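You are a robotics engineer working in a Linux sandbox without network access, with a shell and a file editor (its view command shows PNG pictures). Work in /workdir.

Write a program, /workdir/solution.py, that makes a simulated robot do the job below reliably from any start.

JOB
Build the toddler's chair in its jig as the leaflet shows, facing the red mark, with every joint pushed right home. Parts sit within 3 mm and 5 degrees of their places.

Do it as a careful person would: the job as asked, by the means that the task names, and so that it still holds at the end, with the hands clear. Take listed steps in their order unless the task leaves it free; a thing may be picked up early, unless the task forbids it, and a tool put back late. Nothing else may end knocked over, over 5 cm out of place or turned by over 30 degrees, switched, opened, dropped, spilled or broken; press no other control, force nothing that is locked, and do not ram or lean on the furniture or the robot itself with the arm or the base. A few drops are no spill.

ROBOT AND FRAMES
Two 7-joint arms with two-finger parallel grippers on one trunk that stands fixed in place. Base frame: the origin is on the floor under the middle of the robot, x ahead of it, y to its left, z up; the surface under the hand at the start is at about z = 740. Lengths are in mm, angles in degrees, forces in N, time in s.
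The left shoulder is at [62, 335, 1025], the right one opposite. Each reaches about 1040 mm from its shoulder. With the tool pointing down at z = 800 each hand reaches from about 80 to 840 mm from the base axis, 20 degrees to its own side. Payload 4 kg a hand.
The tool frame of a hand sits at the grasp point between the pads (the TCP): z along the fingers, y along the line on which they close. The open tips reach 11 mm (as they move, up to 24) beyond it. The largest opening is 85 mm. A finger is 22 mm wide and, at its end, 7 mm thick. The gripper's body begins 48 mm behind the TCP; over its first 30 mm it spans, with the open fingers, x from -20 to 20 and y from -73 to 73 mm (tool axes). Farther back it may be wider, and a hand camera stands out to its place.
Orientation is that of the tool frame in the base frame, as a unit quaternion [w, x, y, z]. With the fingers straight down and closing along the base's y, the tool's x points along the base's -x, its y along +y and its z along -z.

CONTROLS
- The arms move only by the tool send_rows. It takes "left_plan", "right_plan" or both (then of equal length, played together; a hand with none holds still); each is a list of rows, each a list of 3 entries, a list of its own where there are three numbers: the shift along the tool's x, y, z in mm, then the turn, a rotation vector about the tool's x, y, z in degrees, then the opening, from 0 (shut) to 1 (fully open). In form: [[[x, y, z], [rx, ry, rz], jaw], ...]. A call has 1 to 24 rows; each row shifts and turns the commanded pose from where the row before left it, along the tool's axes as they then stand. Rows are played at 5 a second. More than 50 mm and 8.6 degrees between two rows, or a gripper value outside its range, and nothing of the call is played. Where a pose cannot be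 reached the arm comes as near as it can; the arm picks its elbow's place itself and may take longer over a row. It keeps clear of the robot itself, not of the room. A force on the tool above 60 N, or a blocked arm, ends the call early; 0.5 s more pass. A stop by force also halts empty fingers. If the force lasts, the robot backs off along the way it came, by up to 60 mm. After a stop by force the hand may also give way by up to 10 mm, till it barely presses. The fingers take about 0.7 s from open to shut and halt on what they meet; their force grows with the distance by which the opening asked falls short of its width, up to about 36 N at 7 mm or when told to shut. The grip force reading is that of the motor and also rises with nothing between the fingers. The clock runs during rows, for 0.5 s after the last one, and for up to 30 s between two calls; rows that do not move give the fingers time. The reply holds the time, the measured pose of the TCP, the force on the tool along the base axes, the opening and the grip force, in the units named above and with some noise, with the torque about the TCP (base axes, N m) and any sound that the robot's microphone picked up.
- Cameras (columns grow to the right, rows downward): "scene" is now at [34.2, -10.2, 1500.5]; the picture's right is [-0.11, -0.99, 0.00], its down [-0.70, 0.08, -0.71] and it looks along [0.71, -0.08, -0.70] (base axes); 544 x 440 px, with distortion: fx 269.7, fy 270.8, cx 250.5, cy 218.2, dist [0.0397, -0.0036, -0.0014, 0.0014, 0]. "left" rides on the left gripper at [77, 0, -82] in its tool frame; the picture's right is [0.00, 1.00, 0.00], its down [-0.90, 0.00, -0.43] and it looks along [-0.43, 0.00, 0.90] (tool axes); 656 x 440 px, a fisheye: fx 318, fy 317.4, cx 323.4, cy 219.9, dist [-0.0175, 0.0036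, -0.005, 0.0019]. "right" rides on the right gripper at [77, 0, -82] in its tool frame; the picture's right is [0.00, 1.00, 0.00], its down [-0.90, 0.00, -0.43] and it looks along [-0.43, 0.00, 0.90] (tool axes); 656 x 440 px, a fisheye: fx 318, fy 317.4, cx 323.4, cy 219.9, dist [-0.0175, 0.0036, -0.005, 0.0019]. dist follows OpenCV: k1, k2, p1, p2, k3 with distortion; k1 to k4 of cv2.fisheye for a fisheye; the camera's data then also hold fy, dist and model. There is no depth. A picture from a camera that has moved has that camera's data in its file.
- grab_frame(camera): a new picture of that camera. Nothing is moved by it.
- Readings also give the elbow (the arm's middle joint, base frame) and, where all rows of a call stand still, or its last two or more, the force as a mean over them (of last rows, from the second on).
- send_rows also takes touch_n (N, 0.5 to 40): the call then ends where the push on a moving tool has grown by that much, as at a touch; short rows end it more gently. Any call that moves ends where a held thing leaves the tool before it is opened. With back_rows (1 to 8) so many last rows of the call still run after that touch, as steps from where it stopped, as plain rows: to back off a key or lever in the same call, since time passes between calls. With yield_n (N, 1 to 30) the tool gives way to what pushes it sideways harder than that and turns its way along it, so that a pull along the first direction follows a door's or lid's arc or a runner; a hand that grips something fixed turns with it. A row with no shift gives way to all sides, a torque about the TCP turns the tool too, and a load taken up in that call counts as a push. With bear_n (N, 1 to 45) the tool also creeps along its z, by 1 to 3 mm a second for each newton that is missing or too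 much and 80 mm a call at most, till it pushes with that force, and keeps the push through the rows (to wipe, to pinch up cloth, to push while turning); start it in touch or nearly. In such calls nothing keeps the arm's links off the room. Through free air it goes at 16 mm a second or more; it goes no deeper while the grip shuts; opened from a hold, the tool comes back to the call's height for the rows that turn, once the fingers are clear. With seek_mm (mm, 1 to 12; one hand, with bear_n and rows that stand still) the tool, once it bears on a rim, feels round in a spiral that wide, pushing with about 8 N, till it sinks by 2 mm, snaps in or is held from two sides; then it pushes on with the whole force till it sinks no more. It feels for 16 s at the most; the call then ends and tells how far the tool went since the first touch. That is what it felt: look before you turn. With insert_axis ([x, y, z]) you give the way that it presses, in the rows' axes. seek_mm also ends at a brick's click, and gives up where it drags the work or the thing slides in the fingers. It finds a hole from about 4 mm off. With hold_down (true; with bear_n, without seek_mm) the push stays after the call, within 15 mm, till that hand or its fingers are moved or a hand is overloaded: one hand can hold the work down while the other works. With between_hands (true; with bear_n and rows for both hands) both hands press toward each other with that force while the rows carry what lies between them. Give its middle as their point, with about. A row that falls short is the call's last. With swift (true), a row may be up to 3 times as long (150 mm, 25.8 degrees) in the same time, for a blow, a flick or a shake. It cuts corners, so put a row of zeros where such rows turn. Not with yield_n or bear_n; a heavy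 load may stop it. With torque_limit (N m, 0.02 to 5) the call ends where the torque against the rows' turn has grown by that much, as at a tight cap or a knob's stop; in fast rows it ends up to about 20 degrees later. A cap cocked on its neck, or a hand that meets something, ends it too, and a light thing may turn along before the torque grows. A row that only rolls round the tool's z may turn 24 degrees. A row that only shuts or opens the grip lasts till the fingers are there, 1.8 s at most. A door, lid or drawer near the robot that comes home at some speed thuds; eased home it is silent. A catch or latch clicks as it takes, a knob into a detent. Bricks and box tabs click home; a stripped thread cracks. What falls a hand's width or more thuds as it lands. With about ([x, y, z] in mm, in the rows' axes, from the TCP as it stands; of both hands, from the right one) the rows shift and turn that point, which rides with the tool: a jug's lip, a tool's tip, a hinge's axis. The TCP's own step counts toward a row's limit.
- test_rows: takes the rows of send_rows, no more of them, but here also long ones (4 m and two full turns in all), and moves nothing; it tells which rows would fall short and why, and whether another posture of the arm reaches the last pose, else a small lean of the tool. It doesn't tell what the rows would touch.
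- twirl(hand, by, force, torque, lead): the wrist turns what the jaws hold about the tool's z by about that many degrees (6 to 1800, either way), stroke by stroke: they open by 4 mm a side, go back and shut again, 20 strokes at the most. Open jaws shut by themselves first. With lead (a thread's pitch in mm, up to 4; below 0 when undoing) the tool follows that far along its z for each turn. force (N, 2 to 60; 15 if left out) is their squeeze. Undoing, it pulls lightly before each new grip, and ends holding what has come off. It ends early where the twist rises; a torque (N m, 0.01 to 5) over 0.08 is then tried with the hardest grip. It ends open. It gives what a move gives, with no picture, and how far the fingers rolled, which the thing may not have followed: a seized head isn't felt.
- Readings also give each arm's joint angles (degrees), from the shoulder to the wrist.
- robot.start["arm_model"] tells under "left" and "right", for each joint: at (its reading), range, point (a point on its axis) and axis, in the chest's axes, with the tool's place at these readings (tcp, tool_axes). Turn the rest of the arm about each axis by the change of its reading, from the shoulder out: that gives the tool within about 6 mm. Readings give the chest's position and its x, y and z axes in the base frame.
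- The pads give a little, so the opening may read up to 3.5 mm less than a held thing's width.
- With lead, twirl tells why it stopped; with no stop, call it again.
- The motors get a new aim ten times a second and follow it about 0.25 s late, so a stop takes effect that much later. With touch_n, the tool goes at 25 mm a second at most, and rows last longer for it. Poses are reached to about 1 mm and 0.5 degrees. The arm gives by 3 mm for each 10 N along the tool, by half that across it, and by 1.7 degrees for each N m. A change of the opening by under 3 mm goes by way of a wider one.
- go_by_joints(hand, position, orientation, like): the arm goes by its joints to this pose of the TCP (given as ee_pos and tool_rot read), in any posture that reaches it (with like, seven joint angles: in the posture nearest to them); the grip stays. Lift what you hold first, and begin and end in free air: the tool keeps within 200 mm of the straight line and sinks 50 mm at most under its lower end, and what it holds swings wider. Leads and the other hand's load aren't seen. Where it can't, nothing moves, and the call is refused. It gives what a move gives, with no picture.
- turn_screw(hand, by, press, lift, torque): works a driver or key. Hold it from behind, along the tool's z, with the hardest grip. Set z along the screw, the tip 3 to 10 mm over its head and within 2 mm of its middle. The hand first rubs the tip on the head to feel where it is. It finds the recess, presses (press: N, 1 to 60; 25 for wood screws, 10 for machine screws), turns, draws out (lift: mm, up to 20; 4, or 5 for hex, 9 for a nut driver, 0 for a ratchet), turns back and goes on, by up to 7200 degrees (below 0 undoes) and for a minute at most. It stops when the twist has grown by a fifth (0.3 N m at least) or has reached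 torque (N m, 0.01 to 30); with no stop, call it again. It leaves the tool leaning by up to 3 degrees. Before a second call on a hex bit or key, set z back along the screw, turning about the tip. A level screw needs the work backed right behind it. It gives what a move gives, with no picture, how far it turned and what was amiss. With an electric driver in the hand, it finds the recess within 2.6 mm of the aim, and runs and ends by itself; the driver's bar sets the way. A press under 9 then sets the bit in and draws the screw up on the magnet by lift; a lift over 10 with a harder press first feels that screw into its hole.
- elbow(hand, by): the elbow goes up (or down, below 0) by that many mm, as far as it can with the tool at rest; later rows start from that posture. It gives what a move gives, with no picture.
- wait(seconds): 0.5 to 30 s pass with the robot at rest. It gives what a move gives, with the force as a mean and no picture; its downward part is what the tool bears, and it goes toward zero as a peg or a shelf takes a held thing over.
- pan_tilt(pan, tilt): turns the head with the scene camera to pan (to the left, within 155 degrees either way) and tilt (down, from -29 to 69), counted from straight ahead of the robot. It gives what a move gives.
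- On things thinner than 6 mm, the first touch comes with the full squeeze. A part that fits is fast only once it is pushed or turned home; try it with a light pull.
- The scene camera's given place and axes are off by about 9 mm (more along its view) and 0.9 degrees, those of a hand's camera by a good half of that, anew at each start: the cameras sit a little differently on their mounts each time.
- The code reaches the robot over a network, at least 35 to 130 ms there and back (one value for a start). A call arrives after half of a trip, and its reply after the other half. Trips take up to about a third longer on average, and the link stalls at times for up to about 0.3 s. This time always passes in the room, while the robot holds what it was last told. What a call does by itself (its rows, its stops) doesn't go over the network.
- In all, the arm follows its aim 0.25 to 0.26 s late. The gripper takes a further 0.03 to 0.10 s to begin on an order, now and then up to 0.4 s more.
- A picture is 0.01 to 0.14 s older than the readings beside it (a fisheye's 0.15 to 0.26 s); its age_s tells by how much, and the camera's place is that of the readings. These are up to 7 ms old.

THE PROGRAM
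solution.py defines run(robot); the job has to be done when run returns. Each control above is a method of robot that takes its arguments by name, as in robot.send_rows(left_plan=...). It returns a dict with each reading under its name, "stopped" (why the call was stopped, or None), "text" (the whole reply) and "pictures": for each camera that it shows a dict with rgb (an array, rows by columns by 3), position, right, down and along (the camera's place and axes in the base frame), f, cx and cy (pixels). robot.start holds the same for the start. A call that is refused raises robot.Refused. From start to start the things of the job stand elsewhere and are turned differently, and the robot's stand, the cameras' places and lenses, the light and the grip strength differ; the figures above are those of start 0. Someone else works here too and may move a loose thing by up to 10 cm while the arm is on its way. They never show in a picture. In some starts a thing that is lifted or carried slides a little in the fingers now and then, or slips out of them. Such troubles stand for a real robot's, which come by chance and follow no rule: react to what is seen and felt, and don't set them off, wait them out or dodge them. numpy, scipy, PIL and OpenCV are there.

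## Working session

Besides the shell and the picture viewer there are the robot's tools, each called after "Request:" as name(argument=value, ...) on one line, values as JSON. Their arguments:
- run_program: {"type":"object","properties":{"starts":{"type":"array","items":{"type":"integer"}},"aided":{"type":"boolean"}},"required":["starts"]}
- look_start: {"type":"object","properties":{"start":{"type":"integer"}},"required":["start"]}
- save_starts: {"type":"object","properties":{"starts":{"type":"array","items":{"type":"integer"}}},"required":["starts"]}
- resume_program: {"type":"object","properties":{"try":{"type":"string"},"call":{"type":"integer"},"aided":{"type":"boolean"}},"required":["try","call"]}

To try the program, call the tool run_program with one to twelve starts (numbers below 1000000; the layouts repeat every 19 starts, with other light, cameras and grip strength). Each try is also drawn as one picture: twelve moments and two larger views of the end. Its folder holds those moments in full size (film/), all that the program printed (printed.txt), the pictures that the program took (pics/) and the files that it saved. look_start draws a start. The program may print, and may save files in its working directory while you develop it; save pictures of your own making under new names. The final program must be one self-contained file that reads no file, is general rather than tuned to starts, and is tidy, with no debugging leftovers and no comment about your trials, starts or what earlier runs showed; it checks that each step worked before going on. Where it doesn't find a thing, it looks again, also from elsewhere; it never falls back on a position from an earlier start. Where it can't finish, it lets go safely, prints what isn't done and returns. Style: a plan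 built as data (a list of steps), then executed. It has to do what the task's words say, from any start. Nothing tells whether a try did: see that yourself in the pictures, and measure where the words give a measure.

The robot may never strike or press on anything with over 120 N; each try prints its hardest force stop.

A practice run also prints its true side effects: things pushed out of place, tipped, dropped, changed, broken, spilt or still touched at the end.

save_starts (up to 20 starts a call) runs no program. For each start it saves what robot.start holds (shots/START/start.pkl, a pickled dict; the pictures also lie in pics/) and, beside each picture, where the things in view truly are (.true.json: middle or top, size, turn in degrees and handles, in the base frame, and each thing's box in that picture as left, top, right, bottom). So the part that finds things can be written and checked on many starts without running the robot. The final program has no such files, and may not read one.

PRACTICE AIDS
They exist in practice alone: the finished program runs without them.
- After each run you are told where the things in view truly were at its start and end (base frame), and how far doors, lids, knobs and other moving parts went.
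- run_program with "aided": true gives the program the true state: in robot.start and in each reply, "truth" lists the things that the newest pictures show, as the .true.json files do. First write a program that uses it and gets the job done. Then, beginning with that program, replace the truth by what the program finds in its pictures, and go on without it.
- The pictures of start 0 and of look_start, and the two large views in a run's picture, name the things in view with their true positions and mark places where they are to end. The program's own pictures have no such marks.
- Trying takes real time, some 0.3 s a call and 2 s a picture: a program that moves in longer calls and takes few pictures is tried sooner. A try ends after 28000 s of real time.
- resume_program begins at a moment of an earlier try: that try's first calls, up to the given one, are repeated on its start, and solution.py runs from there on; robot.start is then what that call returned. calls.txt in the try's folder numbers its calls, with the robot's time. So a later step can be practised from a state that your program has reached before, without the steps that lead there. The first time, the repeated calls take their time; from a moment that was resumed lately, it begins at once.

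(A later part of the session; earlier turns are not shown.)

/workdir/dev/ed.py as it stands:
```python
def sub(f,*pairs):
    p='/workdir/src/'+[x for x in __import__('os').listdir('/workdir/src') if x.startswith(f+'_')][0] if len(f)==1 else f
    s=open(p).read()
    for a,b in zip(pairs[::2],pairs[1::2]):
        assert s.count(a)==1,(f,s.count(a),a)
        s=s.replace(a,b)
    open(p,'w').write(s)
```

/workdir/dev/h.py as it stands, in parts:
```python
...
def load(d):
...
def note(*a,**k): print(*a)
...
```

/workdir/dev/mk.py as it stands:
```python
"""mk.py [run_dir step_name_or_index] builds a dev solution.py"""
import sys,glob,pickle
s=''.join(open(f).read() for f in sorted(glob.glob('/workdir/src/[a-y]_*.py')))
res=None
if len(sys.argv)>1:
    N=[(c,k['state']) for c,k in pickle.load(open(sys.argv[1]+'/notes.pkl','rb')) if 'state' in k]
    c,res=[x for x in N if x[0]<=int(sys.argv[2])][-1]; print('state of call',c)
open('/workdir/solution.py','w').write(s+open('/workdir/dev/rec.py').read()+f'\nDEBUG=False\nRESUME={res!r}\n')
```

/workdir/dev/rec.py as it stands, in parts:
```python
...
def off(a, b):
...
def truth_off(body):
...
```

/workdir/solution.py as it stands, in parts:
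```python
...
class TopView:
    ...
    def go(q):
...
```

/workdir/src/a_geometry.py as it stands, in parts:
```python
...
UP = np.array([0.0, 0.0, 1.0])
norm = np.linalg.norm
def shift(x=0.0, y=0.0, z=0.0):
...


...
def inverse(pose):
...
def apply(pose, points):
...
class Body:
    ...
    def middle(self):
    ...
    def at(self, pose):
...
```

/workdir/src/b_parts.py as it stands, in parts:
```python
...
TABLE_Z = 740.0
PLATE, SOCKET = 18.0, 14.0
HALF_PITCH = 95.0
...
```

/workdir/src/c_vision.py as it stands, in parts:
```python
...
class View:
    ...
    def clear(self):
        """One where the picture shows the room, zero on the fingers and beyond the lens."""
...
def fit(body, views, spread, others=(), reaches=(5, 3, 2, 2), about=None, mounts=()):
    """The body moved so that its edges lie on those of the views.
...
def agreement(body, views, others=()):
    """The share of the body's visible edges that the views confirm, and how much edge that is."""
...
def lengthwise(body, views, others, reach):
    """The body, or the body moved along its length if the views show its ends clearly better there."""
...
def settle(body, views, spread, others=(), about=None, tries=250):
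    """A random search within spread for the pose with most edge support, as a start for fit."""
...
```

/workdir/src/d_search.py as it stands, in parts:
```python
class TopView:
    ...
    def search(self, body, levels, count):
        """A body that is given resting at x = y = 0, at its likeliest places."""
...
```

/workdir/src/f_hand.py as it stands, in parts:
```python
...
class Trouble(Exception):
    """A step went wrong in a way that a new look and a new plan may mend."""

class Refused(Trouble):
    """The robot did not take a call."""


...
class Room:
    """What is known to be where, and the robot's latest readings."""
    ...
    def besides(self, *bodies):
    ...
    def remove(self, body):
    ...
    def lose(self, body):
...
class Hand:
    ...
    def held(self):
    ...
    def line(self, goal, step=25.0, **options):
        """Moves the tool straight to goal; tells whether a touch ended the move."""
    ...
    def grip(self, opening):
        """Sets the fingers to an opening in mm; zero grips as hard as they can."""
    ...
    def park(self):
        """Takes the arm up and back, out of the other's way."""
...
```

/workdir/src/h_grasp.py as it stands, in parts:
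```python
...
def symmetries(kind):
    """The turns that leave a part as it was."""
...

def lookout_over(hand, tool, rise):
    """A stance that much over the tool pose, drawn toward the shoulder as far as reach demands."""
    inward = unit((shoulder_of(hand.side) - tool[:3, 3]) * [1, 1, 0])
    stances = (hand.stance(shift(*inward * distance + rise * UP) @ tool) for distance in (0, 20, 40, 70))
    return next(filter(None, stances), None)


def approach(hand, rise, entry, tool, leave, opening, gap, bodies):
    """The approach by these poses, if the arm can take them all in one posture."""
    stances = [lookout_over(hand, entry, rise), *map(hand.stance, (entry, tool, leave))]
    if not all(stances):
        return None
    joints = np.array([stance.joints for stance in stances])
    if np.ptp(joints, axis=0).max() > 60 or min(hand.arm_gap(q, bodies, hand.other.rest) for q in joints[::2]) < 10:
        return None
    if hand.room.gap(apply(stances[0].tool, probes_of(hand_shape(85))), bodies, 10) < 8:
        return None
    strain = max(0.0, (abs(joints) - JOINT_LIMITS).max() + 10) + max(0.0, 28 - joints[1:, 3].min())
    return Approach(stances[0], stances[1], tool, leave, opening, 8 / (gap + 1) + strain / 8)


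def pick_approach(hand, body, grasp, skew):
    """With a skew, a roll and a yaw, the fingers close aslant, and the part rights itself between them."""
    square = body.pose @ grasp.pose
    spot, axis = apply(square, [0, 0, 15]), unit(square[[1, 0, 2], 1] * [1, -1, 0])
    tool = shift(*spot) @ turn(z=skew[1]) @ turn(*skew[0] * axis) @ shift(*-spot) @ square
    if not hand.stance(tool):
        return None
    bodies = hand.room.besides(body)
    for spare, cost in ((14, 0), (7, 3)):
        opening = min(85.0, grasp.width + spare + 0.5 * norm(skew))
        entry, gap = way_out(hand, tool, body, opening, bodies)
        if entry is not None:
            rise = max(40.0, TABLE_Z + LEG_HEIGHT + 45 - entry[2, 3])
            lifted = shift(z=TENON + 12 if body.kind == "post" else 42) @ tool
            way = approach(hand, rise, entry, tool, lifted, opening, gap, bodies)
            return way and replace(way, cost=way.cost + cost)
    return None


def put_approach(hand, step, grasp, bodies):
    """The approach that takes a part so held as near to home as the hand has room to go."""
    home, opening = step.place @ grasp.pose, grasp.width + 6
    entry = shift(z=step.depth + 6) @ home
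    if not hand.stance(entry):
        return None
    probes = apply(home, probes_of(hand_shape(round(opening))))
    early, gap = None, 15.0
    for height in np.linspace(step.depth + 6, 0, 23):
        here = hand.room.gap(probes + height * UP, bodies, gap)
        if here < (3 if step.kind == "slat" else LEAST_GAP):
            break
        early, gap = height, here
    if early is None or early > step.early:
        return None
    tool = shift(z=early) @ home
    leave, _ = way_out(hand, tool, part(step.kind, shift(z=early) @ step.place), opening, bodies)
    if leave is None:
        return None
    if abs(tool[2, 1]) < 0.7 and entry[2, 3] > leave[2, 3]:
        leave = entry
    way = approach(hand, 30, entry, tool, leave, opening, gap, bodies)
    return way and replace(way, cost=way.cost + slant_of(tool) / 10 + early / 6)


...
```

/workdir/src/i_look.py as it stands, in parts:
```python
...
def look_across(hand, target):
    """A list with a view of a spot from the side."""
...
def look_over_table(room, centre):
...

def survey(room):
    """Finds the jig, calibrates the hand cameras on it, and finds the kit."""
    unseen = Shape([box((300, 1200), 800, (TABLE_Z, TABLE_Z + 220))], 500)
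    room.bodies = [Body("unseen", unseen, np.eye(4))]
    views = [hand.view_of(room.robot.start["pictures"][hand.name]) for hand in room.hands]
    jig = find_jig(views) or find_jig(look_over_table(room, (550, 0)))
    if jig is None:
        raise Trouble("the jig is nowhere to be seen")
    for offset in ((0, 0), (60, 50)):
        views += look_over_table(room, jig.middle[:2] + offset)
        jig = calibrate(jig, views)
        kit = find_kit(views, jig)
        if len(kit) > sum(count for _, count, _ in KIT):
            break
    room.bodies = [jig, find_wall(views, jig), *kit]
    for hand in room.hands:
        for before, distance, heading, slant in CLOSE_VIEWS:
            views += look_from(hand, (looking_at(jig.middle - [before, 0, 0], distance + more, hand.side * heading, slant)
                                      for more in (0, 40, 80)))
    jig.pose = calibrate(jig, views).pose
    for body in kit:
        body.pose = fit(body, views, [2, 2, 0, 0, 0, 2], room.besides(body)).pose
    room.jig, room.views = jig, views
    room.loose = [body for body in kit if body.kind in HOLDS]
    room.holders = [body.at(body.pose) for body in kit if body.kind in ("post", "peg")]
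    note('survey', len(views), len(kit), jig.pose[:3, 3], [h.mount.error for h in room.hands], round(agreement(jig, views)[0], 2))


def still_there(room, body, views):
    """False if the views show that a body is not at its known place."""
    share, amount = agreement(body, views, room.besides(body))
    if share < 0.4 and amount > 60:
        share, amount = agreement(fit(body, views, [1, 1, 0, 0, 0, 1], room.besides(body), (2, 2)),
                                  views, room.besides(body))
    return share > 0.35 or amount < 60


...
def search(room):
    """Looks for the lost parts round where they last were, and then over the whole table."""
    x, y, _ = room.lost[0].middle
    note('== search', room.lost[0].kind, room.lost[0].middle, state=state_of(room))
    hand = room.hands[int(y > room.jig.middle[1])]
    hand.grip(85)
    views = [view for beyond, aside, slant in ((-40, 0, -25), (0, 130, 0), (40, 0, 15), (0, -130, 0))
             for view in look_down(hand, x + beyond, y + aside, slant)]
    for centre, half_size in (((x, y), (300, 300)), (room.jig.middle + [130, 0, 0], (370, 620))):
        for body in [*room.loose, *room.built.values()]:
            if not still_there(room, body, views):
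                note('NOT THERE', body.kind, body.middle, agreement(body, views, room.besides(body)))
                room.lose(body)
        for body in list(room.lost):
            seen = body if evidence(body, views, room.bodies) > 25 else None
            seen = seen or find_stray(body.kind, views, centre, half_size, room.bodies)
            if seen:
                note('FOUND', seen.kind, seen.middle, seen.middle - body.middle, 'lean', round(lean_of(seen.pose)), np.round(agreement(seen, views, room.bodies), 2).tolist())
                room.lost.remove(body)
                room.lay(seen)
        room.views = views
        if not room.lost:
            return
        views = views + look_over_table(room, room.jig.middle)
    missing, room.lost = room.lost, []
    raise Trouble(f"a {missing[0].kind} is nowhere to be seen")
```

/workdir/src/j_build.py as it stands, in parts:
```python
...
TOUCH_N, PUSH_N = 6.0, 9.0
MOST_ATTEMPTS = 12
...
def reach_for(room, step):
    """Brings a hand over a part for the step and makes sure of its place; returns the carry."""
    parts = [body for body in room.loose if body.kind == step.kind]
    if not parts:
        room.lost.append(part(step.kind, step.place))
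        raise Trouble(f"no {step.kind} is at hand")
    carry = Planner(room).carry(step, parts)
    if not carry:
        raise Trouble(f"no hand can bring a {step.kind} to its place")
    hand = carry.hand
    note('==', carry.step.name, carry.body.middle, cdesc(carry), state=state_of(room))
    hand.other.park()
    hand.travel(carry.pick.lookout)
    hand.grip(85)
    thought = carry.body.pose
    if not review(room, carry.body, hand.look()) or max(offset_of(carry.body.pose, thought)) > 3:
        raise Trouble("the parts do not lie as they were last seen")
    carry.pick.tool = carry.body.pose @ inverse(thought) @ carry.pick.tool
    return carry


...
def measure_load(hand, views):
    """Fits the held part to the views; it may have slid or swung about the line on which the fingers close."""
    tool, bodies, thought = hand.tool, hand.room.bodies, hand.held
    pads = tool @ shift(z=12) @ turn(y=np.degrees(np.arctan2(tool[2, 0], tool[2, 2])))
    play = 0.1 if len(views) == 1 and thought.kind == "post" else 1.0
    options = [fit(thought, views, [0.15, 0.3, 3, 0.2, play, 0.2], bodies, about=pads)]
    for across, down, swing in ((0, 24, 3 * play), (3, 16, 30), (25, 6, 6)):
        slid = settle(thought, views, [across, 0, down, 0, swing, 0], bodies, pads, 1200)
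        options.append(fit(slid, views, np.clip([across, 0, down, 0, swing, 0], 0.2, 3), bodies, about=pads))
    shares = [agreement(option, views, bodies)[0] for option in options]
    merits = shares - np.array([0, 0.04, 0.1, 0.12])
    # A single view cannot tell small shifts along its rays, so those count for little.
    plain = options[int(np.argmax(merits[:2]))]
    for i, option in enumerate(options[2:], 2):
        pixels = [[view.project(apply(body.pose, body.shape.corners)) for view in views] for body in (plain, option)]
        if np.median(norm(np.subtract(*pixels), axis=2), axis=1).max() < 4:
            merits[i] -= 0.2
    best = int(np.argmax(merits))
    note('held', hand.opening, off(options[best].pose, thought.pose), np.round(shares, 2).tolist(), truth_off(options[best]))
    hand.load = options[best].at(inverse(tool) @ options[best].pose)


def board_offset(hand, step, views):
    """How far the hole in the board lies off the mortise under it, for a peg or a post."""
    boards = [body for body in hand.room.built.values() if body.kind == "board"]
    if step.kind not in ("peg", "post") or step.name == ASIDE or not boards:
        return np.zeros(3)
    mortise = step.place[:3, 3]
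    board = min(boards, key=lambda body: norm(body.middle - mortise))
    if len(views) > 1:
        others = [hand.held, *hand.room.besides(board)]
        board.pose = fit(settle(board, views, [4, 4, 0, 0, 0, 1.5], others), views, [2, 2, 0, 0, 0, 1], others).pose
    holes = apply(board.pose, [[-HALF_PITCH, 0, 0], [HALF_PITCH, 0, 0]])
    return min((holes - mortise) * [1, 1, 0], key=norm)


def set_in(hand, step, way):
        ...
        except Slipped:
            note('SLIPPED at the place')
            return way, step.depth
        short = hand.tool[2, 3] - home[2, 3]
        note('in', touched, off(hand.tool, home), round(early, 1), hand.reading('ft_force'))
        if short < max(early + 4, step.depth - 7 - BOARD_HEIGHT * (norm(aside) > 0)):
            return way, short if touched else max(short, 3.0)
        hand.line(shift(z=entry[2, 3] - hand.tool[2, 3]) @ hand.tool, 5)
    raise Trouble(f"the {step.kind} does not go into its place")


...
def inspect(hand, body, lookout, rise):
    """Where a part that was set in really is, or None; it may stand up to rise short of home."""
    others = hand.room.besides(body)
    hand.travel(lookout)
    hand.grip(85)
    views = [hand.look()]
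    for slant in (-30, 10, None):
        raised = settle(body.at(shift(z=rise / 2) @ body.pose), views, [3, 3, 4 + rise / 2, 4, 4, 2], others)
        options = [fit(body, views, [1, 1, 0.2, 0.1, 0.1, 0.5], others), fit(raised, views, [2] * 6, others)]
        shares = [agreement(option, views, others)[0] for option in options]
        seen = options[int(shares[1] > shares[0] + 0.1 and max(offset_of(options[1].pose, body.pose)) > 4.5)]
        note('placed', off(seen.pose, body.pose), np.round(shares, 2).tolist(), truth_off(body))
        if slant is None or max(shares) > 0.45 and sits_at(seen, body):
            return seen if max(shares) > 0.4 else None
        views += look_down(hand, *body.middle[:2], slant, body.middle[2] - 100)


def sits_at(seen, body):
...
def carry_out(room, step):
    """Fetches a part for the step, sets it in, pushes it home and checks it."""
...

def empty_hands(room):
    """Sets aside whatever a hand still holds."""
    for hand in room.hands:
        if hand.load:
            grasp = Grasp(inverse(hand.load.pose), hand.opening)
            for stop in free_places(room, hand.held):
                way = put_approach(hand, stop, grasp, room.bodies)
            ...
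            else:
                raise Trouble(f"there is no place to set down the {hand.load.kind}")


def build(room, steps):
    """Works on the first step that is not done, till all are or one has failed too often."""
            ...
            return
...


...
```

```bash
cd /workdir; export OMP_NUM_THREADS=1; python - <<'EOF'
exec(open('dev/ed.py').read())
sub('f','''class Refused(Trouble):''','''class Stuck(Trouble):
    """A step went wrong in a way that is likely to come again."""


class Refused(Trouble):''')
sub('h','''def approach(hand, rise, entry, tool, leave, opening, gap, bodies):
    """The approach by these poses, if the arm can take them all in one posture."""
    stances = [lookout_over(hand, entry, rise), *map(hand.stance, (entry, tool, leave))]
''','''def approach(hand, lookout, entry, tool, leave, opening, gap, bodies):
    """The approach by these poses, if the arm can take them all in one posture."""
    stances = [stance_near(hand, lookout), *map(hand.stance, (entry, tool, leave))]
''','''def lookout_over(hand, tool, rise):
    """A stance that much over the tool pose, drawn toward the shoulder as far as reach demands."""
''','''def stance_near(hand, tool):
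    """A stance at the tool pose, drawn toward the shoulder as far as reach demands."""
''','''shift(*inward * distance + rise * UP) @ tool''','''shift(*inward * distance) @ tool''',
'''way = approach(hand, rise, entry, tool, lifted''','''way = approach(hand, shift(z=rise) @ entry, entry, tool, lifted''',
'''    way = approach(hand, 30, entry, tool, leave, opening, gap, bodies)
''','''    # A peg comes by way of the seat's middle, from where it cannot fall off the table.
    by = (hand.room.jig.middle - step.place[:3, 3]) * [1, 0.6, 0] * (step.kind == "peg" and step.name != ASIDE)
    way = approach(hand, shift(*by + 30 * UP) @ entry, entry, tool, leave, opening, gap, bodies)
''')
sub('i','''        views = views + look_over_table(room, room.jig.middle)
    missing, room.lost = room.lost, []
    raise Trouble(f"a {missing[0].kind} is nowhere to be seen")
''','''        if half_size[1] < 600:
            views = views + look_over_table(room, room.jig.middle) + look_round(room, 0)
    missing, room.lost = room.lost, []
    raise Stuck(f"a {missing[0].kind} is nowhere to be seen")
''','''def survey(room):''','''def look_round(room, height):
    """Views of the chair from both sides, aimed at that height over the jig."""
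    return [view for hand in room.hands for view in look_across(hand, room.jig.middle + height * UP)]


def survey(room):''')
sub('j','''        raise Trouble(f"no hand can bring a {step.kind} to its place")
''','''        room.lose(parts[0])
        raise Stuck(f"no hand can bring a {step.kind} to its place")
''','''    best = int(np.argmax(merits))
    note('held', hand.opening, off(options[best].pose, thought.pose), np.round(shares, 2).tolist(), truth_off(options[best]))
    hand.load = options[best].at(inverse(tool) @ options[best].pose)
''','''    seen = lengthwise(options[int(np.argmax(merits))], views, bodies, thought.shape.high[0] - 5)
    note('held', hand.opening, off(seen.pose, thought.pose), np.round(shares, 2).tolist(), truth_off(seen), held=(seen.kind, thought.pose, seen.pose))
    hand.load = seen.at(inverse(tool) @ seen.pose)
''','''        board.pose = fit(settle(board, views, [4, 4, 0, 0, 0, 1.5], others), views, [2, 2, 0, 0, 0, 1], others).pose
    holes = apply(board.pose, [[-HALF_PITCH, 0, 0], [HALF_PITCH, 0, 0]])
    return min((holes - mortise) * [1, 1, 0], key=norm)
''','''        seen = fit(settle(board, views, [4, 4, 0, 0, 0, 1.5], others), views, [2, 2, 0, 0, 0, 1], others)
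        board.pose = lengthwise(seen, views, others, 100).pose
    holes = apply(board.pose, [[-HALF_PITCH, 0, 0], [HALF_PITCH, 0, 0]])
    offset = min((holes - mortise) * [1, 1, 0], key=norm)
    if norm(offset) > 8:
        hand.room.lose(board)
        raise Trouble("the board under it has shifted")
    return offset
''','''    raise Trouble(f"the {step.kind} does not go into its place")''','''    raise Stuck(f"the {step.kind} does not go into its place")''',
'''        note('placed', off(seen.pose, body.pose), np.round(shares, 2).tolist(), truth_off(body))
''','''        seen = lengthwise(seen, views, others, 100)
        note('placed', off(seen.pose, body.pose), np.round(shares, 2).tolist(), truth_off(body), placed=(seen.kind, body.pose, seen.pose))
''','''            else:
                raise Trouble(f"there is no place to set down the {hand.load.kind}")
''','''            else:
                ease_down(hand)
''','''def empty_hands(room):''','''def ease_down(hand):
    """Lowers the held part onto whatever is under it and lets go."""
    start = hand.aim
    hand.line(shift(z=TABLE_Z - hand.held.middle[2]) @ start, 5, touch_n=TOUCH_N)
    body, hand.load = hand.held, None
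    hand.room.lose(body)
    hand.grip(min(85.0, hand.opening + 20))
    hand.line(start)


def empty_hands(room):''')
s=open('src/j_build.py').read()
i=s.index('def build(')
s=s[:i]+'''def take_stock(room, steps):
    """Counts as built the parts that were looked for and found to sit in their places."""
    for step, body in itertools.product(steps, list(room.loose)):
        if step.name not in room.built and body.kind == step.kind and body in room.loose:
            if any(sits_at(body, body.at(step.place @ symmetry)) for symmetry in symmetries(step.kind)):
                room.loose.remove(body)
                room.built[step.name] = body


def check_chair(room):
    """Looks the chair over; a part that is no longer in its place counts as lost."""
    views = look_round(room, SEAT)
    note('final', [(b.kind[:2], *np.round(agreement(b, views, room.besides(b)), 2).tolist()) for b in room.built.values()])
    for body in list(room.built.values()):
        if not still_there(room, body, views, 0.2):
            room.lose(body)


def build(room, steps):
    """Works on the first step that is not done, till all are or one has failed too often."""
    attempts = collections.Counter()
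    while step := next((step for step in steps if step.name not in room.built), None):
        attempts[step] += 1
        if attempts[step] > MOST_ATTEMPTS:
            return
        try:
            empty_hands(room)
            if room.lost:
                search(room)
                take_stock(room, steps)
            else:
                carry_out(room, step)
                if len(room.built) == len(steps):
                    check_chair(room)
        except Trouble as trouble:
            note(f"TROUBLE {step.name}: {trouble}", room.readings.get('heard') or '')
            attempts[step] += 3 * isinstance(trouble, Stuck)
            if isinstance(trouble, Slipped):
                room.lose(trouble.body)


def withdraw(room):
    """Lets go of everything and takes both hands clear."""
    with contextlib.suppress(Trouble):
        empty_hands(room)
    for hand in room.hands:
        with contextlib.suppress(Trouble):
            if hand.load:
                ease_down(hand)
            hand.park()


def run(robot):
    room = Room(robot)
    try:
        start(room)
        build(room, [replace(step, place=room.jig.pose @ shift(z=PLATE) @ step.place) for step in PLAN])
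    except Trouble as trouble:
        print(f"Cannot begin: {trouble}.")
    withdraw(room)
    undone = [step.name for step in PLAN if step.name not in room.built]
    print(f"Not done: {', '.join(undone)}." if undone else "The chair is built.")


'''
open('src/j_build.py','w').write(s)
sub('i','''def still_there(room, body, views):''','''def still_there(room, body, views, least=0.35):''','''    return share > 0.35 or amount < 60''','''    return share > least or amount < 60''')
EOF
python dev/mk.py; python -c "import solution"; rm -f notes.txt
```

```text
(no output)
```

Request:
run_program(starts=[0,14,3,18], aided=true)

```text
start 0: the program ran to its end; ended at 1077 s after 555 calls; force stops 0; side effects: none; picture: runs/020_start0/film.png
truly, at the start (base frame, mm): slotted leg middle [433.0, -223.0, 805.0], turned -44.0 degrees; slotted leg middle [459.0, -314.0, 805.0], turned 180.0 degrees; slotted leg middle [461.0, -416.0, 805.0], turned -139.0 degrees; slotted leg middle [581.0, -570.0, 805.0], turned -89.0 degrees; plain rail middle [520.0, -289.0, 757.0], turned 91.0 degrees; plain rail middle [575.0, -325.0, 757.0], turned -93.0 degrees; pinned rail middle [856.0, -79.0, 765.0], turned 13.0 degrees; pinned rail middle [634.0, -318.0, 765.0], turned -100.0 degrees; seat board middle [454.0, 283.0, 748.0], turned -87.0 degrees; seat board middle [539.0, 269.0, 748.0], turned -90.0 degrees; seat board middle [623.0, 260.0, 748.0], turned -88.0 degrees; seat board middle [728.0, 226.0, 748.0], turned -90.0 degrees; square peg middle [595.0, -482.0, 793.0], turned -83.0 degrees; square peg middle [650.0, -476.0, 793.0], turned -83.0 degrees; grooved post middle [724.0, -466.0, 844.0], turned -83.0 degrees; grooved post middle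 [788.0, -458.0, 844.0], turned 97.0 degrees
truly, at the end (base frame, mm): slotted leg middle [485.0, 50.0, 823.0], turned -90.0 degrees; slotted leg middle [675.0, -140.0, 823.0], turned 90.0 degrees; slotted leg middle [675.0, 50.0, 823.0], turned -180.0 degrees; slotted leg middle [485.0, -140.0, 823.0], turned 0.0 degrees; plain rail middle [485.0, -45.0, 871.0], turned -90.0 degrees; pinned rail middle [580.0, -140.0, 879.0], turned 0.0 degrees; pinned rail middle [580.0, 50.0, 879.0], turned 0.0 degrees; seat board middle [675.0, -45.0, 896.0], turned -90.0 degrees; seat board middle [549.0, -45.0, 896.0], turned -90.0 degrees; seat board middle [612.0, -45.0, 896.0], turned -90.0 degrees; seat board middle [485.0, -45.0, 896.0], turned -90.0 degrees; square peg middle [486.0, 51.0, 881.0], turned 0.0 degrees; square peg middle [485.0, -140.0, 881.0], turned 1.0 degrees; grooved post middle [675.0, 50.0, 956.0], turned -90.0 degrees; grooved post middle [675.0, -140.0, 956.0], turned 90.0 degrees; ladder slat middle [675.0, -45.0, 941.0], turned -90.0 degrees
[525] TROUBLE top rail: the parts do not lie as they were last seen 
The chair is built.
real 1310 in calls 1184 cpu 97

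start 14: the program ran to its end; ended at 1411 s after 719 calls; force stops 0; side effects: none; picture: runs/020_start14/film.png
truly, at the start (base frame, mm): slotted leg middle [508.0, -199.0, 805.0], turned 96.0 degrees; slotted leg middle [605.0, -539.0, 805.0], turned -156.0 degrees; slotted leg middle [518.0, -536.0, 805.0], turned -94.0 degrees; slotted leg middle [503.0, -334.0, 805.0], turned 138.0 degrees; plain rail middle [573.0, -278.0, 757.0], turned -84.0 degrees; plain rail middle [655.0, -233.0, 757.0], turned -89.0 degrees; pinned rail middle [837.0, -66.0, 765.0], turned -85.0 degrees; pinned rail middle [711.0, -275.0, 765.0], turned -77.0 degrees; seat board middle [501.0, 379.0, 748.0], turned -91.0 degrees; seat board middle [593.0, 354.0, 748.0], turned -87.0 degrees; seat board middle [686.0, 305.0, 748.0], turned -97.0 degrees; seat board middle [782.0, 315.0, 748.0], turned -89.0 degrees; square peg middle [552.0, -424.0, 793.0], turned -86.0 degrees; square peg middle [607.0, -420.0, 793.0], turned -86.0 degrees; grooved post middle [681.0, -415.0, 844.0], turned -86.0 degrees; grooved post middle [746.0, -410.0, 844.0], turned 94.0 degrees
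truly, at the end (base frame, mm): slotted leg middle [535.0, 100.0, 823.0], turned -90.0 degrees; slotted leg middle [725.0, -90.0, 823.0], turned 90.0 degrees; slotted leg middle [535.0, -90.0, 823.0], turned 0.0 degrees; plain rail middle [535.0, 5.0, 871.0], turned -90.0 degrees; pinned rail middle [630.0, -90.0, 879.0], turned -180.0 degrees; pinned rail middle [630.0, 100.0, 879.0], turned 0.0 degrees; seat board middle [725.0, 6.0, 896.0], turned -90.0 degrees; seat board middle [598.0, 5.0, 896.0], turned -90.0 degrees; seat board middle [662.0, 5.0, 896.0], turned -90.0 degrees; seat board middle [535.0, 5.0, 896.0], turned -90.0 degrees; square peg middle [535.0, 100.0, 881.0], turned 0.0 degrees; square peg middle [535.0, -90.0, 881.0], turned 0.0 degrees; grooved post middle [725.0, 100.0, 956.0], turned -90.0 degrees; grooved post middle [725.0, -90.0, 956.0], turned 90.0 degrees; ladder slat middle [725.0, 5.0, 941.0], turned -90.0 degrees; ladder slat middle [725.0, 6.0, 980.0], turned -90.0 degrees
[81] TROUBLE back right leg: the leg slipped out of the fingers 
[91] NOT THERE plain rail [ 572.5 -278.1  757. ] (np.float64(0.13625169929096265), np.float64(457.77733743421794))
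[91] FOUND leg [ 484.2 -211.5  759.8] [ -24.2  121.5 -129.4] lean 90 [0.83, 391.06]
[91] FOUND plain rail [ 575.9 -275.9  757.8] [3.4 2.2 0.8] lean 0 [0.8, 458.72]
[175] TROUBLE back rail: the plain rail has slid too far in the fingers 
[343] TROUBLE back board: the board slipped out of the fingers thud
[356] FOUND board [503.9 383.  747.9] [   4.3    2.3 -205.8] lean 1 [0.76, 879.75]
[391] TROUBLE front board: the board slipped out of the fingers 
[405] FOUND board [781.7 315.9 748.7] [  0.3   1.7 -40.6] lean 1 [0.8, 959.85]
[579] TROUBLE middle slat: the slat has slid too far in the fingers 
[618] NOT THERE slat [ 872.5 -276.2  767.3] (np.float64(0.1324904343098577), np.float64(167.91292917434947))
[618] TROUBLE highest slat: the parts do not lie as they were last seen 
[630] FOUND slat [ 915.3 -229.8  747.2] [ 42.9  46.4 -20.1] lean 85 [0.77, 553.91]
[636] BAD GRIP True 50.9 [ 1.7  0.3 12.6  0.1 -0.1  0.1]
[638] TROUBLE highest slat: the fingers did not close on the slat 
[652] FOUND slat [ 915.2 -230.1  747.3] [0. 0. 0.] lean 85 [0.72, 557.39]
[658] BAD GRIP True 50.7 [ 0.4  0.1 11.1  0.3  0.1 -0.4]
[660] TROUBLE highest slat: the fingers did not close on the slat 
[674] FOUND slat [ 915.2 -230.1  747.3] [0. 0. 0.] lean 85 [0.66, 557.76]
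[680] BAD GRIP True 51.0 [ 2.   2.9  7.7  0.1 -0.2 -0.1]
[682] TROUBLE highest slat: the fingers did not close on the slat 
[696] FOUND slat [ 915.9 -230.3  747.3] [0. 0. 0.] lean 85 [0.71, 561.15]
[702] BAD GRIP True 50.8 [-4.5 -8.  13.2 -0.   0.  -0.2]
[704] TROUBLE highest slat: the fingers did not close on the slat 
[718] FOUND slat [ 920.5 -231.6  744.1] [ 4.1 -1.2 -3.3] lean 95 [0.81, 566.01]
[718] TROUBLE highest slat: no hand can bring a slat to its place 
Not done: highest slat, top rail.
real 1547 in calls 1326 cpu 192

start 3: the program ran to its end; ended at 1543 s after 703 calls; force stops 0; side effects: none; picture: runs/020_start3/film.png
truly, at the start (base frame, mm): slotted leg middle [454.0, -16.0, 805.0], turned -77.0 degrees; slotted leg middle [493.0, -186.0, 805.0], turned -53.0 degrees; slotted leg middle [739.0, -331.0, 805.0], turned 33.0 degrees; slotted leg middle [474.0, -286.0, 805.0], turned 132.0 degrees; plain rail middle [585.0, -267.0, 757.0], turned -109.0 degrees; plain rail middle [487.0, -414.0, 757.0], turned -83.0 degrees; pinned rail middle [669.0, -269.0, 765.0], turned 101.0 degrees; pinned rail middle [692.0, -530.0, 765.0], turned -1.0 degrees; seat board middle [479.0, 312.0, 748.0], turned -89.0 degrees; seat board middle [575.0, 316.0, 748.0], turned -94.0 degrees; seat board middle [679.0, 365.0, 748.0], turned 101.0 degrees; seat board middle [785.0, 374.0, 748.0], turned 91.0 degrees; square peg middle [595.0, -430.0, 793.0], turned -90.0 degrees; square peg middle [650.0, -430.0, 793.0], turned -90.0 degrees; grooved post middle [725.0, -430.0, 844.0], turned -90.0 degrees; grooved post middle [790.0, -430.0, 844.0], turned 90.0 degrees
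truly, at the end (base frame, mm): slotted leg middle [535.0, 100.0, 823.0], turned -90.0 degrees; slotted leg middle [725.0, -90.0, 823.0], turned 90.0 degrees; slotted leg middle [535.0, -90.0, 823.0], turned 0.0 degrees; plain rail middle [535.0, 5.0, 871.0], turned -90.0 degrees; pinned rail middle [630.0, 100.0, 879.0], turned 180.0 degrees; pinned rail middle [630.0, -90.0, 879.0], turned 0.0 degrees; seat board middle [662.0, 5.0, 896.0], turned -90.0 degrees; seat board middle [599.0, 5.0, 896.0], turned -90.0 degrees; seat board middle [725.0, 5.0, 896.0], turned 90.0 degrees; seat board middle [535.0, 5.0, 896.0], turned 90.0 degrees; square peg middle [535.0, 100.0, 881.0], turned -1.0 degrees; square peg middle [535.0, -89.0, 881.0], turned 0.0 degrees; grooved post middle [725.0, 100.0, 956.0], turned -90.0 degrees; grooved post middle [725.0, -90.0, 956.0], turned 90.0 degrees; ladder slat middle [707.0, -3.0, 923.0], turned -90.0 degrees; ladder slat middle [725.0, 4.0, 941.0], turned -90.0 degrees
[221] TROUBLE rear middle board: the board slipped out of the fingers 
[234] FOUND board [653.8 360.1 748.2] [ -24.7   -5.5 -203.9] lean 0 [0.81, 970.83]
[516] TROUBLE lowest slat: the slat does not go into its place 
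[543] TROUBLE lowest slat: the slat has slid too far in the fingers 
[566] NOT THERE slat [ 865.1 -220.5  767.3] (np.float64(0.13115402816338448), np.float64(386.2668711136987))
[566] NOT THERE slat [ 908.5 -212.9  767.3] (np.float64(0.07471396910364347), np.float64(371.1498995777718))
[566] FOUND slat [ 583.7 -312.8  768.2] [-122.7 -308.8 -255.8] lean 1 [0.68, 272.4]
[566] FOUND slat [506.  -14.3 786.3] [-359.1  206.2   18.9] lean 14 [0.65, 101.92]
[606] FOUND slat [706.4  -3.  923.4] [-202.   209.9  156.1] lean 0 [0.64, 1537.94]
[640] NOT THERE slat [505.4 -14.1 786.3] (np.float64(0.12664271879604752), np.float64(226.05552889896512))
[640] TROUBLE middle slat: the parts do not lie as they were last seen 
[650] FOUND slat [505.4 -14.1 786.3] [0. 0. 0.] lean 14 [0.6, 176.04]
[654] NOT THERE slat [504.1 -14.1 786.2] (np.float64(0.18002205031579188), np.float64(227.36573254536748))
[654] TROUBLE middle slat: the parts do not lie as they were last seen 
[664] FOUND slat [686.3   5.3 913.5] [182.2  19.5 127.3] lean 37 [0.5, 475.91]
[664] TROUBLE middle slat: no hand can bring a slat to its place 
[682] NOT THERE slat [686.3   5.3 913.5] (np.float64(0.12305212597562082), np.float64(730.6241486023637))
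[682] FOUND slat [706.4  -3.  923.4] [0. 0. 0.] lean 0 [0.62, 860.67]
[682] FOUND slat [505.6 -16.3 781.8] [-180.7  -21.6 -131.7] lean 12 [0.66, 106.63]
[686] NOT THERE slat [503.  -16.5 781.7] (np.float64(0.2711814407207592), np.float64(236.2774255039235))
[686] TROUBLE middle slat: the parts do not lie as they were last seen 
[696] FOUND slat [680.3  18.1 927.4] [177.3  34.6 145.7] lean 56 [0.42, 608.36]
[701] NOT THERE slat [681.2  17.7 927.4] (np.float64(0.25408312895235685), np.float64(225.16940767062007))
[701] TROUBLE middle slat: the parts do not lie as they were last seen 
Not done: middle slat, highest slat, top rail.
real 1805 in calls 1453 cpu 323

start 18: the program ran to its end; ended at 1362 s after 680 calls; force stops 0; side effects: none; picture: runs/020_start18/film.png
truly, at the start (base frame, mm): slotted leg middle [406.0, -218.0, 805.0], turned 76.0 degrees; slotted leg middle [404.0, -283.0, 805.0], turned -151.0 degrees; slotted leg middle [403.0, -357.0, 805.0], turned -97.0 degrees; slotted leg middle [447.0, -428.0, 805.0], turned 2.0 degrees; plain rail middle [469.0, -286.0, 757.0], turned -81.0 degrees; plain rail middle [525.0, -252.0, 757.0], turned -94.0 degrees; pinned rail middle [588.0, -233.0, 765.0], turned -74.0 degrees; pinned rail middle [910.0, -251.0, 765.0], turned -161.0 degrees; seat board middle [389.0, 335.0, 748.0], turned -90.0 degrees; seat board middle [485.0, 290.0, 748.0], turned -86.0 degrees; seat board middle [585.0, 349.0, 748.0], turned -96.0 degrees; seat board middle [676.0, 285.0, 748.0], turned -90.0 degrees; square peg middle [531.0, -449.0, 793.0], turned -83.0 degrees; square peg middle [585.0, -442.0, 793.0], turned -83.0 degrees; grooved post middle [660.0, -434.0, 844.0], turned -83.0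 degrees; grooved post middle [724.0, -426.0, 844.0], turned 97.0 degrees
truly, at the end (base frame, mm): slotted leg middle [625.0, 100.0, 823.0], turned -180.0 degrees; slotted leg middle [435.0, 100.0, 823.0], turned -90.0 degrees; slotted leg middle [435.0, -90.0, 823.0], turned 0.0 degrees; slotted leg middle [625.0, -90.0, 823.0], turned 90.0 degrees; plain rail middle [435.0, 5.0, 871.0], turned -90.0 degrees; pinned rail middle [530.0, 100.0, 879.0], turned 0.0 degrees; pinned rail middle [530.0, -90.0, 879.0], turned 180.0 degrees; seat board middle [499.0, 5.0, 896.0], turned -90.0 degrees; seat board middle [562.0, 5.0, 896.0], turned -90.0 degrees; seat board middle [625.0, 5.0, 896.0], turned -90.0 degrees; seat board middle [435.0, 5.0, 896.0], turned -90.0 degrees; square peg middle [435.0, 100.0, 881.0], turned 0.0 degrees; square peg middle [435.0, -90.0, 881.0], turned 89.0 degrees; grooved post middle [625.0, 100.0, 956.0], turned -90.0 degrees; grooved post middle [625.0, -90.0, 956.0], turned 90.0 degrees; ladder slat middle [625.0, 4.0, 1019.0], turned -90.0 degrees
[281] BAD GRIP True 70.6 [ 0.4 -0.4  9.3  0.2 -0.  -0.1]
[283] TROUBLE rear middle board: the fingers did not close on the board 
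[296] FOUND board [484.9 290.8 748.4] [-100.   -58.2    0.4] lean 0 [0.75, 712.58]
[319] NOT THERE board [483.8 290.1 748. ] (np.float64(0.03078599810159585), np.float64(321.1573719402011))
[319] TROUBLE front middle board: the parts do not lie as they were last seen 
[332] FOUND board [566.4 439.1 747.4] [ 82.6 149.   -0.6] lean 1 [0.7, 865.63]
[394] TROUBLE front board: the board slipped out of the fingers thud
[442] FOUND board [682.1 286.8 747.9] [   6.5    1.3 -204.1] lean 0 [0.75, 1879.6]
[499] TROUBLE right peg: the peg slipped out of the fingers thud
[509] FOUND peg [ 620.1 -356.6  746.9] [  55.7 -255.8 -212.9] lean 90 [0.79, 200.0]
The chair is built.
real 1506 in calls 1276 cpu 200
```

```bash
cd /workdir; sed -n '/== lowest slat/,$p' runs/020_start0/notes.txt | cut -c1-400; echo; sed -n '/== lowest slat/,/BAD GRIP/p' runs/020_start14/notes.txt | cut -c1-170; grep -B4 -A12 "plain rail has slid" runs/020_start14/notes.txt | cut -c1-170; echo; sed -n '/== left post/,/\[606\]/p' runs/020_start3/notes.txt | cut -c1-170
```

```text
[448] == lowest slat [ 751.6 -267.8  767.3] r s23/22 r0,0 g2 e32
[452] seen [-0.  -1.6  0.   0.   0.  -0.1] [0.79, 160.24]
[461] held 8.0 [ 0.2 -0.3  1.5 -0.8  0.1 -0.3] [0.55, 0.54, 0.61, 0.62] 
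[463] in False [-0.7 -0.5 30.8 -0.1  0.1 -0.2] 31.6 [ 1.7  0.2 -0.3]
[469] placed [-0.2  0.  -0.   0.  -0.  -0.6] [0.66, 0.64] 
[472] pushed True 10 [ 0.1 -0.2 -0.7]
[473] == middle slat [ 795.5 -271.5  767.3] r s23/22 r-5,0 g2 e0
[479] seen [-0.5 -1.   0.   0.  -0.  -0.2] [0.75, 195.63]
[485] rolled 7.5 7.5
[489] held 7.5 [  0.1  -0.8 -11.9  -5.6  -0.   -0. ] [0.42, 0.53, 0.6, 0.59] 
[491] in True [ 0.2 -1.1  1.8  0.8 -0.3  0.3] 0.0 [0.1 0.1 0.9]
[497] placed [-0.8 -0.1 -0.   0.  -0.  -0.2] [0.71, 0.71] 
[497] == highest slat [ 839.4 -274.8  767.3] r s25/22 r-10,0 g0 e0
[501] seen [ 1.4 -0.6 -0.   0.  -0.  -0.7] [0.75, 203.9]
[506] rolled 8.1 8.1
[510] held 8.1 [ 0.  -0.2 -1.4 -0.4  0.  -0.2] [0.55, 0.58, 0.65, 0.64] 
[514] in True [ 1.3 -0.4  0.9 -0.  -0.5  0. ] 0.0 [-0.1 -0.9  1.6]
[520] placed [ 0.5  0.3 -0.   0.  -0.  -0.3] [0.55, 0.57] 
[520] == top rail [801.8 249.6 766. ] l s39/38 r10,0 g2 e0
[525] seen [-0.4  3.1  0.   0.  -0.  -0.1] [0.84, 139.33]
[525] TROUBLE top rail: the parts do not lie as they were last seen 
[525] == top rail [801.4 252.7 766. ] l s39/38 r10,0 g2 e0
[528] seen [-0.   0.5  0.   0.   0.  -0. ] [0.82, 140.84]
[534] rolled 24.2 24.2
[538] held 24.2 [ 0.2 -1.4  0.7 -2.  -0.  -0.2] [0.46, 0.5, 0.52, 0.51] 
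[540] in True [ 0.  -0.1  1.3 -0.5 -0.4  0. ] 0.0 [0.  1.2 0.3]
[546] placed [-0.2  0.3  0.   0.1  0.1 -0.1] [0.54, 0.56] 
[554] final [('le', 0.35, 8.01), ('le', 0.4, 8.38), ('le', 0.56, 14.38), ('le', 0.06, 6.25), ('pl', 0.0, 0.0), ('pl', 0.0, 0.0), ('pi', 0.67, 56.48), ('pi', 0.64, 48.94), ('bo', 0.72, 463.45), ('bo', 0.57, 622.72), ('bo', 0.61, 154.43), ('bo', 0.58, 497.71), ('pe', 0.52, 58.36), ('pe', 0.49, 45.64), ('po', 0.69, 343.32), ('po', 0.58, 297.45), ('sl', 0.58, 238.81), ('sl', 0.73, 250.18), ('sl', 0.65

[536] == lowest slat [ 785.5 -268.6  767.3] r s45/45 r0,0 g1 e70
[540] seen [-0.4  0.7  0.   0.  -0.   0.1] [0.67, 198.38]
[549] held 8.0 [ 0.  -0.1 -3.1 -0.2 -0.   0. ] [0.61, 0.61, 0.64, 0.62] 
[551] in False [ 0.6  0.6 70.1  0.1  0.1 -0. ] 69.5 [ 0.   0.1 -0.5]
[557] placed [-0.2 -0.4 -0.   0.  -0.  -0.1] [0.55, 0.49] 
[561] pushed True 20 [ 0.3  0.2 -0.5]
[562] == middle slat [ 829.4 -272.1  767.3] r s47/45 r-15,0 g0 e18
[568] seen [-0.3 -1.3 -0.  -0.  -0.  -0.3] [0.61, 147.15]
[575] rolled 8.4 8.0
[579] held 8.0 [ 0.1  1.6  7.   4.1 -0.1  0. ] [0.56, 0.63, 0.6, 0.69] 
[579] TROUBLE middle slat: the slat has slid too far in the fingers 
[583] held 8.0 [ -0.1  -1.7 -14.8  -7.5   0.1  -0.1] [0.32, 0.53, 0.64, 0.62] 
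[586] in True [ 0.9  0.5 -5.5 -0.   0.1  0. ] 0.0 [-0.8 -1.6  1.2]
[588] == middle slat [ 499.6 -265.2  759.4] r s45/45 r0,0 g0 e18
[592] seen [ 0.4  0.3 -0.   0.  -0.  -0.5] [0.79, 118.01]
[601] held 8.0 [ 0.  -1.9 -3.5 -2.4 -0.  -0. ] [0.57, 0.62, 0.75, 0.74] 
[603] in False [ 0.4 -0.5 18.1  0.   0.3  0.2] 18.2 [-0.4  0.6 -0.9]
[609] placed [-0.   0.2  0.   0.   0.  -0.2] [0.51, 0.51] 
[612] pushed True 20 [ 1.4 -0.1 -0.4]
[613] == highest slat [ 873.3 -275.8  767.3] r s50/45 r-25,0 g4 e0
[618] seen [-0.9 -0.4 -0.   0.   0.  -0.3] [0.13, 167.91]
[618] NOT THERE slat [ 872.5 -276.2  767.3] (np.float64(0.1324904343098577), np.float64(167.91292917434947))
[618] TROUBLE highest slat: the parts do not lie as they were last seen 
[618] == search slat [ 872.5 -276.2  767.3]
[630] FOUND slat [ 915.3 -229.8  747.2] [ 42.9  46.4 -20.1] lean 85 [0.77, 553.91]
[630] == highest slat [ 915.3 -229.8  747.2] r s44/90 r0,-25 g0 e6
[633] seen [-0.1 -0.3  0.   0.  -0.   0.1] [0.79, 203.61]
[636] BAD GRIP True 50.9 [ 1.7  0.3 12.6  0.1 -0.1  0.1]
[161] placed [ 0.3 -0.   0.1 -0.   0.   0. ] [0.8, 0.81] true [0.4 0.1 0.5] tilt 0
[161] == back rail [ 575.9 -275.9  757.8] r s22/22 r0,0 g0 e0
[165] seen [-0.3  0.2 -0.   0.   0.  -0. ] [0.86, 192.69]
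[175] held 18.2 [-0.2  1.8 -4.2  4.8 -0.  -0.2] [0.66, 0.72, 0.72, 0.72] true [ 0.4 -0.6  3.2] tilt 0
[175] TROUBLE back rail: the plain rail has slid too far in the fingers 
[179] held 18.2 [ 0.1 -0.2  1.  -0.6  0.   0. ] [0.73, 0.75, 0.75, 0.75] true [ 0.  -0.5  2.2] tilt 4
[181] in True [-0.1 -0.3 -2.3  0.4 -0.  -0.1] 0.0 [-1.2 -0.3  1.3]
[183] == back rail [ 499.6 -265.2  757. ] r s22/22 r0,0 g0 e0
[187] seen [-0.5 -1.   0.  -0.  -0.   0.1] [0.85, 192.0]
[196] held 18.0 [ 0.   0.3 -4.1  0.7  0.   0.1] [0.65, 0.65, 0.63, 0.66] true [ 0.2 -0.1  0.3] tilt 1
[198] in True [ 0.   0.3  0.7  0.2 -0.4  0. ] 0.0 [ 0.7 -0.7  0.3]
[204] placed [ 0.   0.2  0.1 -0.  -0.   0.1] [0.76, 0.78] true [0.4 0.2 0.5] tilt 0
[204] == front rail [ 654.6 -233.7  757. ] r s5/0 r5,0 g0 e0
[207] seen [ 0.   0.5  0.  -0.  -0.   0.1] [0.76, 223.38]
[212] rolled 18.0 18.0
[216] held 18.0 [-0.  -0.   0.5 -0.1 -0.  -0.1] [0.66, 0.64, 0.69, 0.66] true [ 0.6 -0.9  0.1] tilt 0
[218] in True [-0.1 -0.4 23.2 -0.1 -0.2 -0. ] 0.0 [-0.3 -0.4  0. ]

[375] == left post [ 725.2 -429.9  844.5] r s38/37 r0,0 g0 e0
[379] seen [ 0.   0.6  0.   0.   0.  -0.4] [0.61, 134.36]
[389] held 27.7 [ 0.1  0.3 -0.9 -0.1  0.  -0. ] [0.65, 0.65, 0.65, 0.65] true [ 0.  -1.4  1.1] tilt 1
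[393] in True [-0.3 -2.1 45.2 -0.1 -0.2 -0.6] 0.0 [-0.3 -0.4  0.3]
[405] held 27.7 [ 0.4 -0.7  0.8 -0.2 -0.2  0. ] [0.69, 0.69, 0.69, 0.69] true [-0.2 -0.2 -0.1] tilt 0
[408] aside [ 1.  -1.5  0. ]
[411] in True [-0.1 -0.   0.1 -0.1 -0.1 -0.2] 0.0 [-0.3  0.4  0.5]
[417] placed [ 0.4  3.1  5.8  0.8 -0.2  0.4] [0.49, 0.62] true [ 0.2 -0.3  0. ] tilt 0
[420] placed [ 0.4  0.5  0.1 -0.  -0.   0.2] [0.58, 0.61] true [ 0.2 -0.3  0. ] tilt 0
[420] == right post [ 790.  -429.7  844.5] r s15/15 r0,0 g0 e0
[423] seen [ 0.3  0.  -0.   0.   0.   2.6] [0.56, 141.88]
[434] held 28.0 [ 1.6  0.1 -3.2 -0.  -0.7 -0. ] [0.32, 0.5, 0.57, 0.57] true [-0.9 -0.2 -0.9] tilt 1
[436] in True [ 0.1 -1.   1.   0.2 -0.2  0. ] 0.0 [0.7 1.5 0.2]
[442] placed [ 0.6 -0.8 -0.   0.   0.   0.1] [0.49, 0.49] true [ 0.2 -1.3  0. ] tilt 0
[442] == lowest slat [ 821.8 -228.6  767.3] r s60/52 r35,0 g2 e76
[446] seen [-0.4  0.   0.   0.  -0.   0. ] [0.74, 194.56]
[451] rolled 7.9 7.9
[455] held 7.9 [-0.3 -0.  -2.2 -0.  -0.   0.2] [0.65, 0.65, 0.42, 0.58] 
[459] in True [ -0.4   1.2 129.8  -0.   -1.    0.3] 75.8 [ 0.3 -0.4  2.7]
[467] held 7.9 [-0.   0.1 -1.5  0.2  0.   0. ] [0.69, 0.69, 0.69, 0.69] 
[471] in True [ -0.1   0.  128.3   0.2  -0.5   0.2] 75.8 [-0.5 -0.2  1.9]
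[479] held 7.9 [-0.   0.2  0.2  0.2  0.  -0.1] [0.67, 0.67, 0.68, 0.68] 
[483] in True [ -0.6  -0.2 127.9   0.5  -0.8   0.2] 69.5 [ 0.  -0.1  1.4]
[491] held 7.9 [ 0.  -0.1  0.4 -0.2 -0.   0. ] [0.67, 0.67, 0.68, 0.68] 
[494] in True [ -1.   -0.  128.6   0.5  -0.4   0.2] 69.5 [0.1 0.5 2.3]
[502] held 7.9 [-0.1 -0.  -0.5 -0.1  0.   0. ] [0.68, 0.67, 0.67, 0.67] 
[505] in True [ -0.6   0.7 128.4   0.5  -0.4   0.2] 69.5 [0.  0.4 2.9]
[513] held 7.9 [ 0.3  0.1 -0.2  0.1  0.  -0. ] [0.68, 0.68, 0.68, 0.68] 
[515] in True [ -0.4   0.2 128.3   0.4  -0.4   0.2] 69.5 [0.5 0.9 2.6]
[516] TROUBLE lowest slat: the slat does not go into its place 
[522] held 7.9 [ 1.3  1.7 -5.6  2.  -2.  -0.1] [0.72, 0.76, 0.82, 0.75] 
[526] in True [-0.1  0.1  2.5  0.6 -0.7  0.1] 0.0 [-1.8 -0.7  0.6]
[528] == lowest slat [ 549.8 -284.7  759.4] r s45/45 r0,0 g1 e70
[533] seen [-0.4  0.2  0.   0.  -0.  -0.2] [0.74, 119.11]
[543] held 7.9 [ 0.   0.8 17.2  6.7 -0.1  0.1] [0.48, 0.53, 0.68, 0.52] 
[543] TROUBLE lowest slat: the slat has slid too far in the fingers 
[546] == search slat [ 706.4   -4.1 1024. ]
[566] NOT THERE slat [ 865.1 -220.5  767.3] (np.float64(0.13115402816338448), np.float64(386.2668711136987))
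[566] NOT THERE slat [ 908.5 -212.9  767.3] (np.float64(0.07471396910364347), np.float64(371.1498995777718))
[566] FOUND slat [ 583.7 -312.8  768.2] [-122.7 -308.8 -255.8] lean 1 [0.68, 272.4]
[566] FOUND slat [506.  -14.3 786.3] [-359.1  206.2   18.9] lean 14 [0.65, 101.92]
[606] FOUND slat [706.4  -3.  923.4] [-202.   209.9  156.1] lean 0 [0.64, 1537.94]
```

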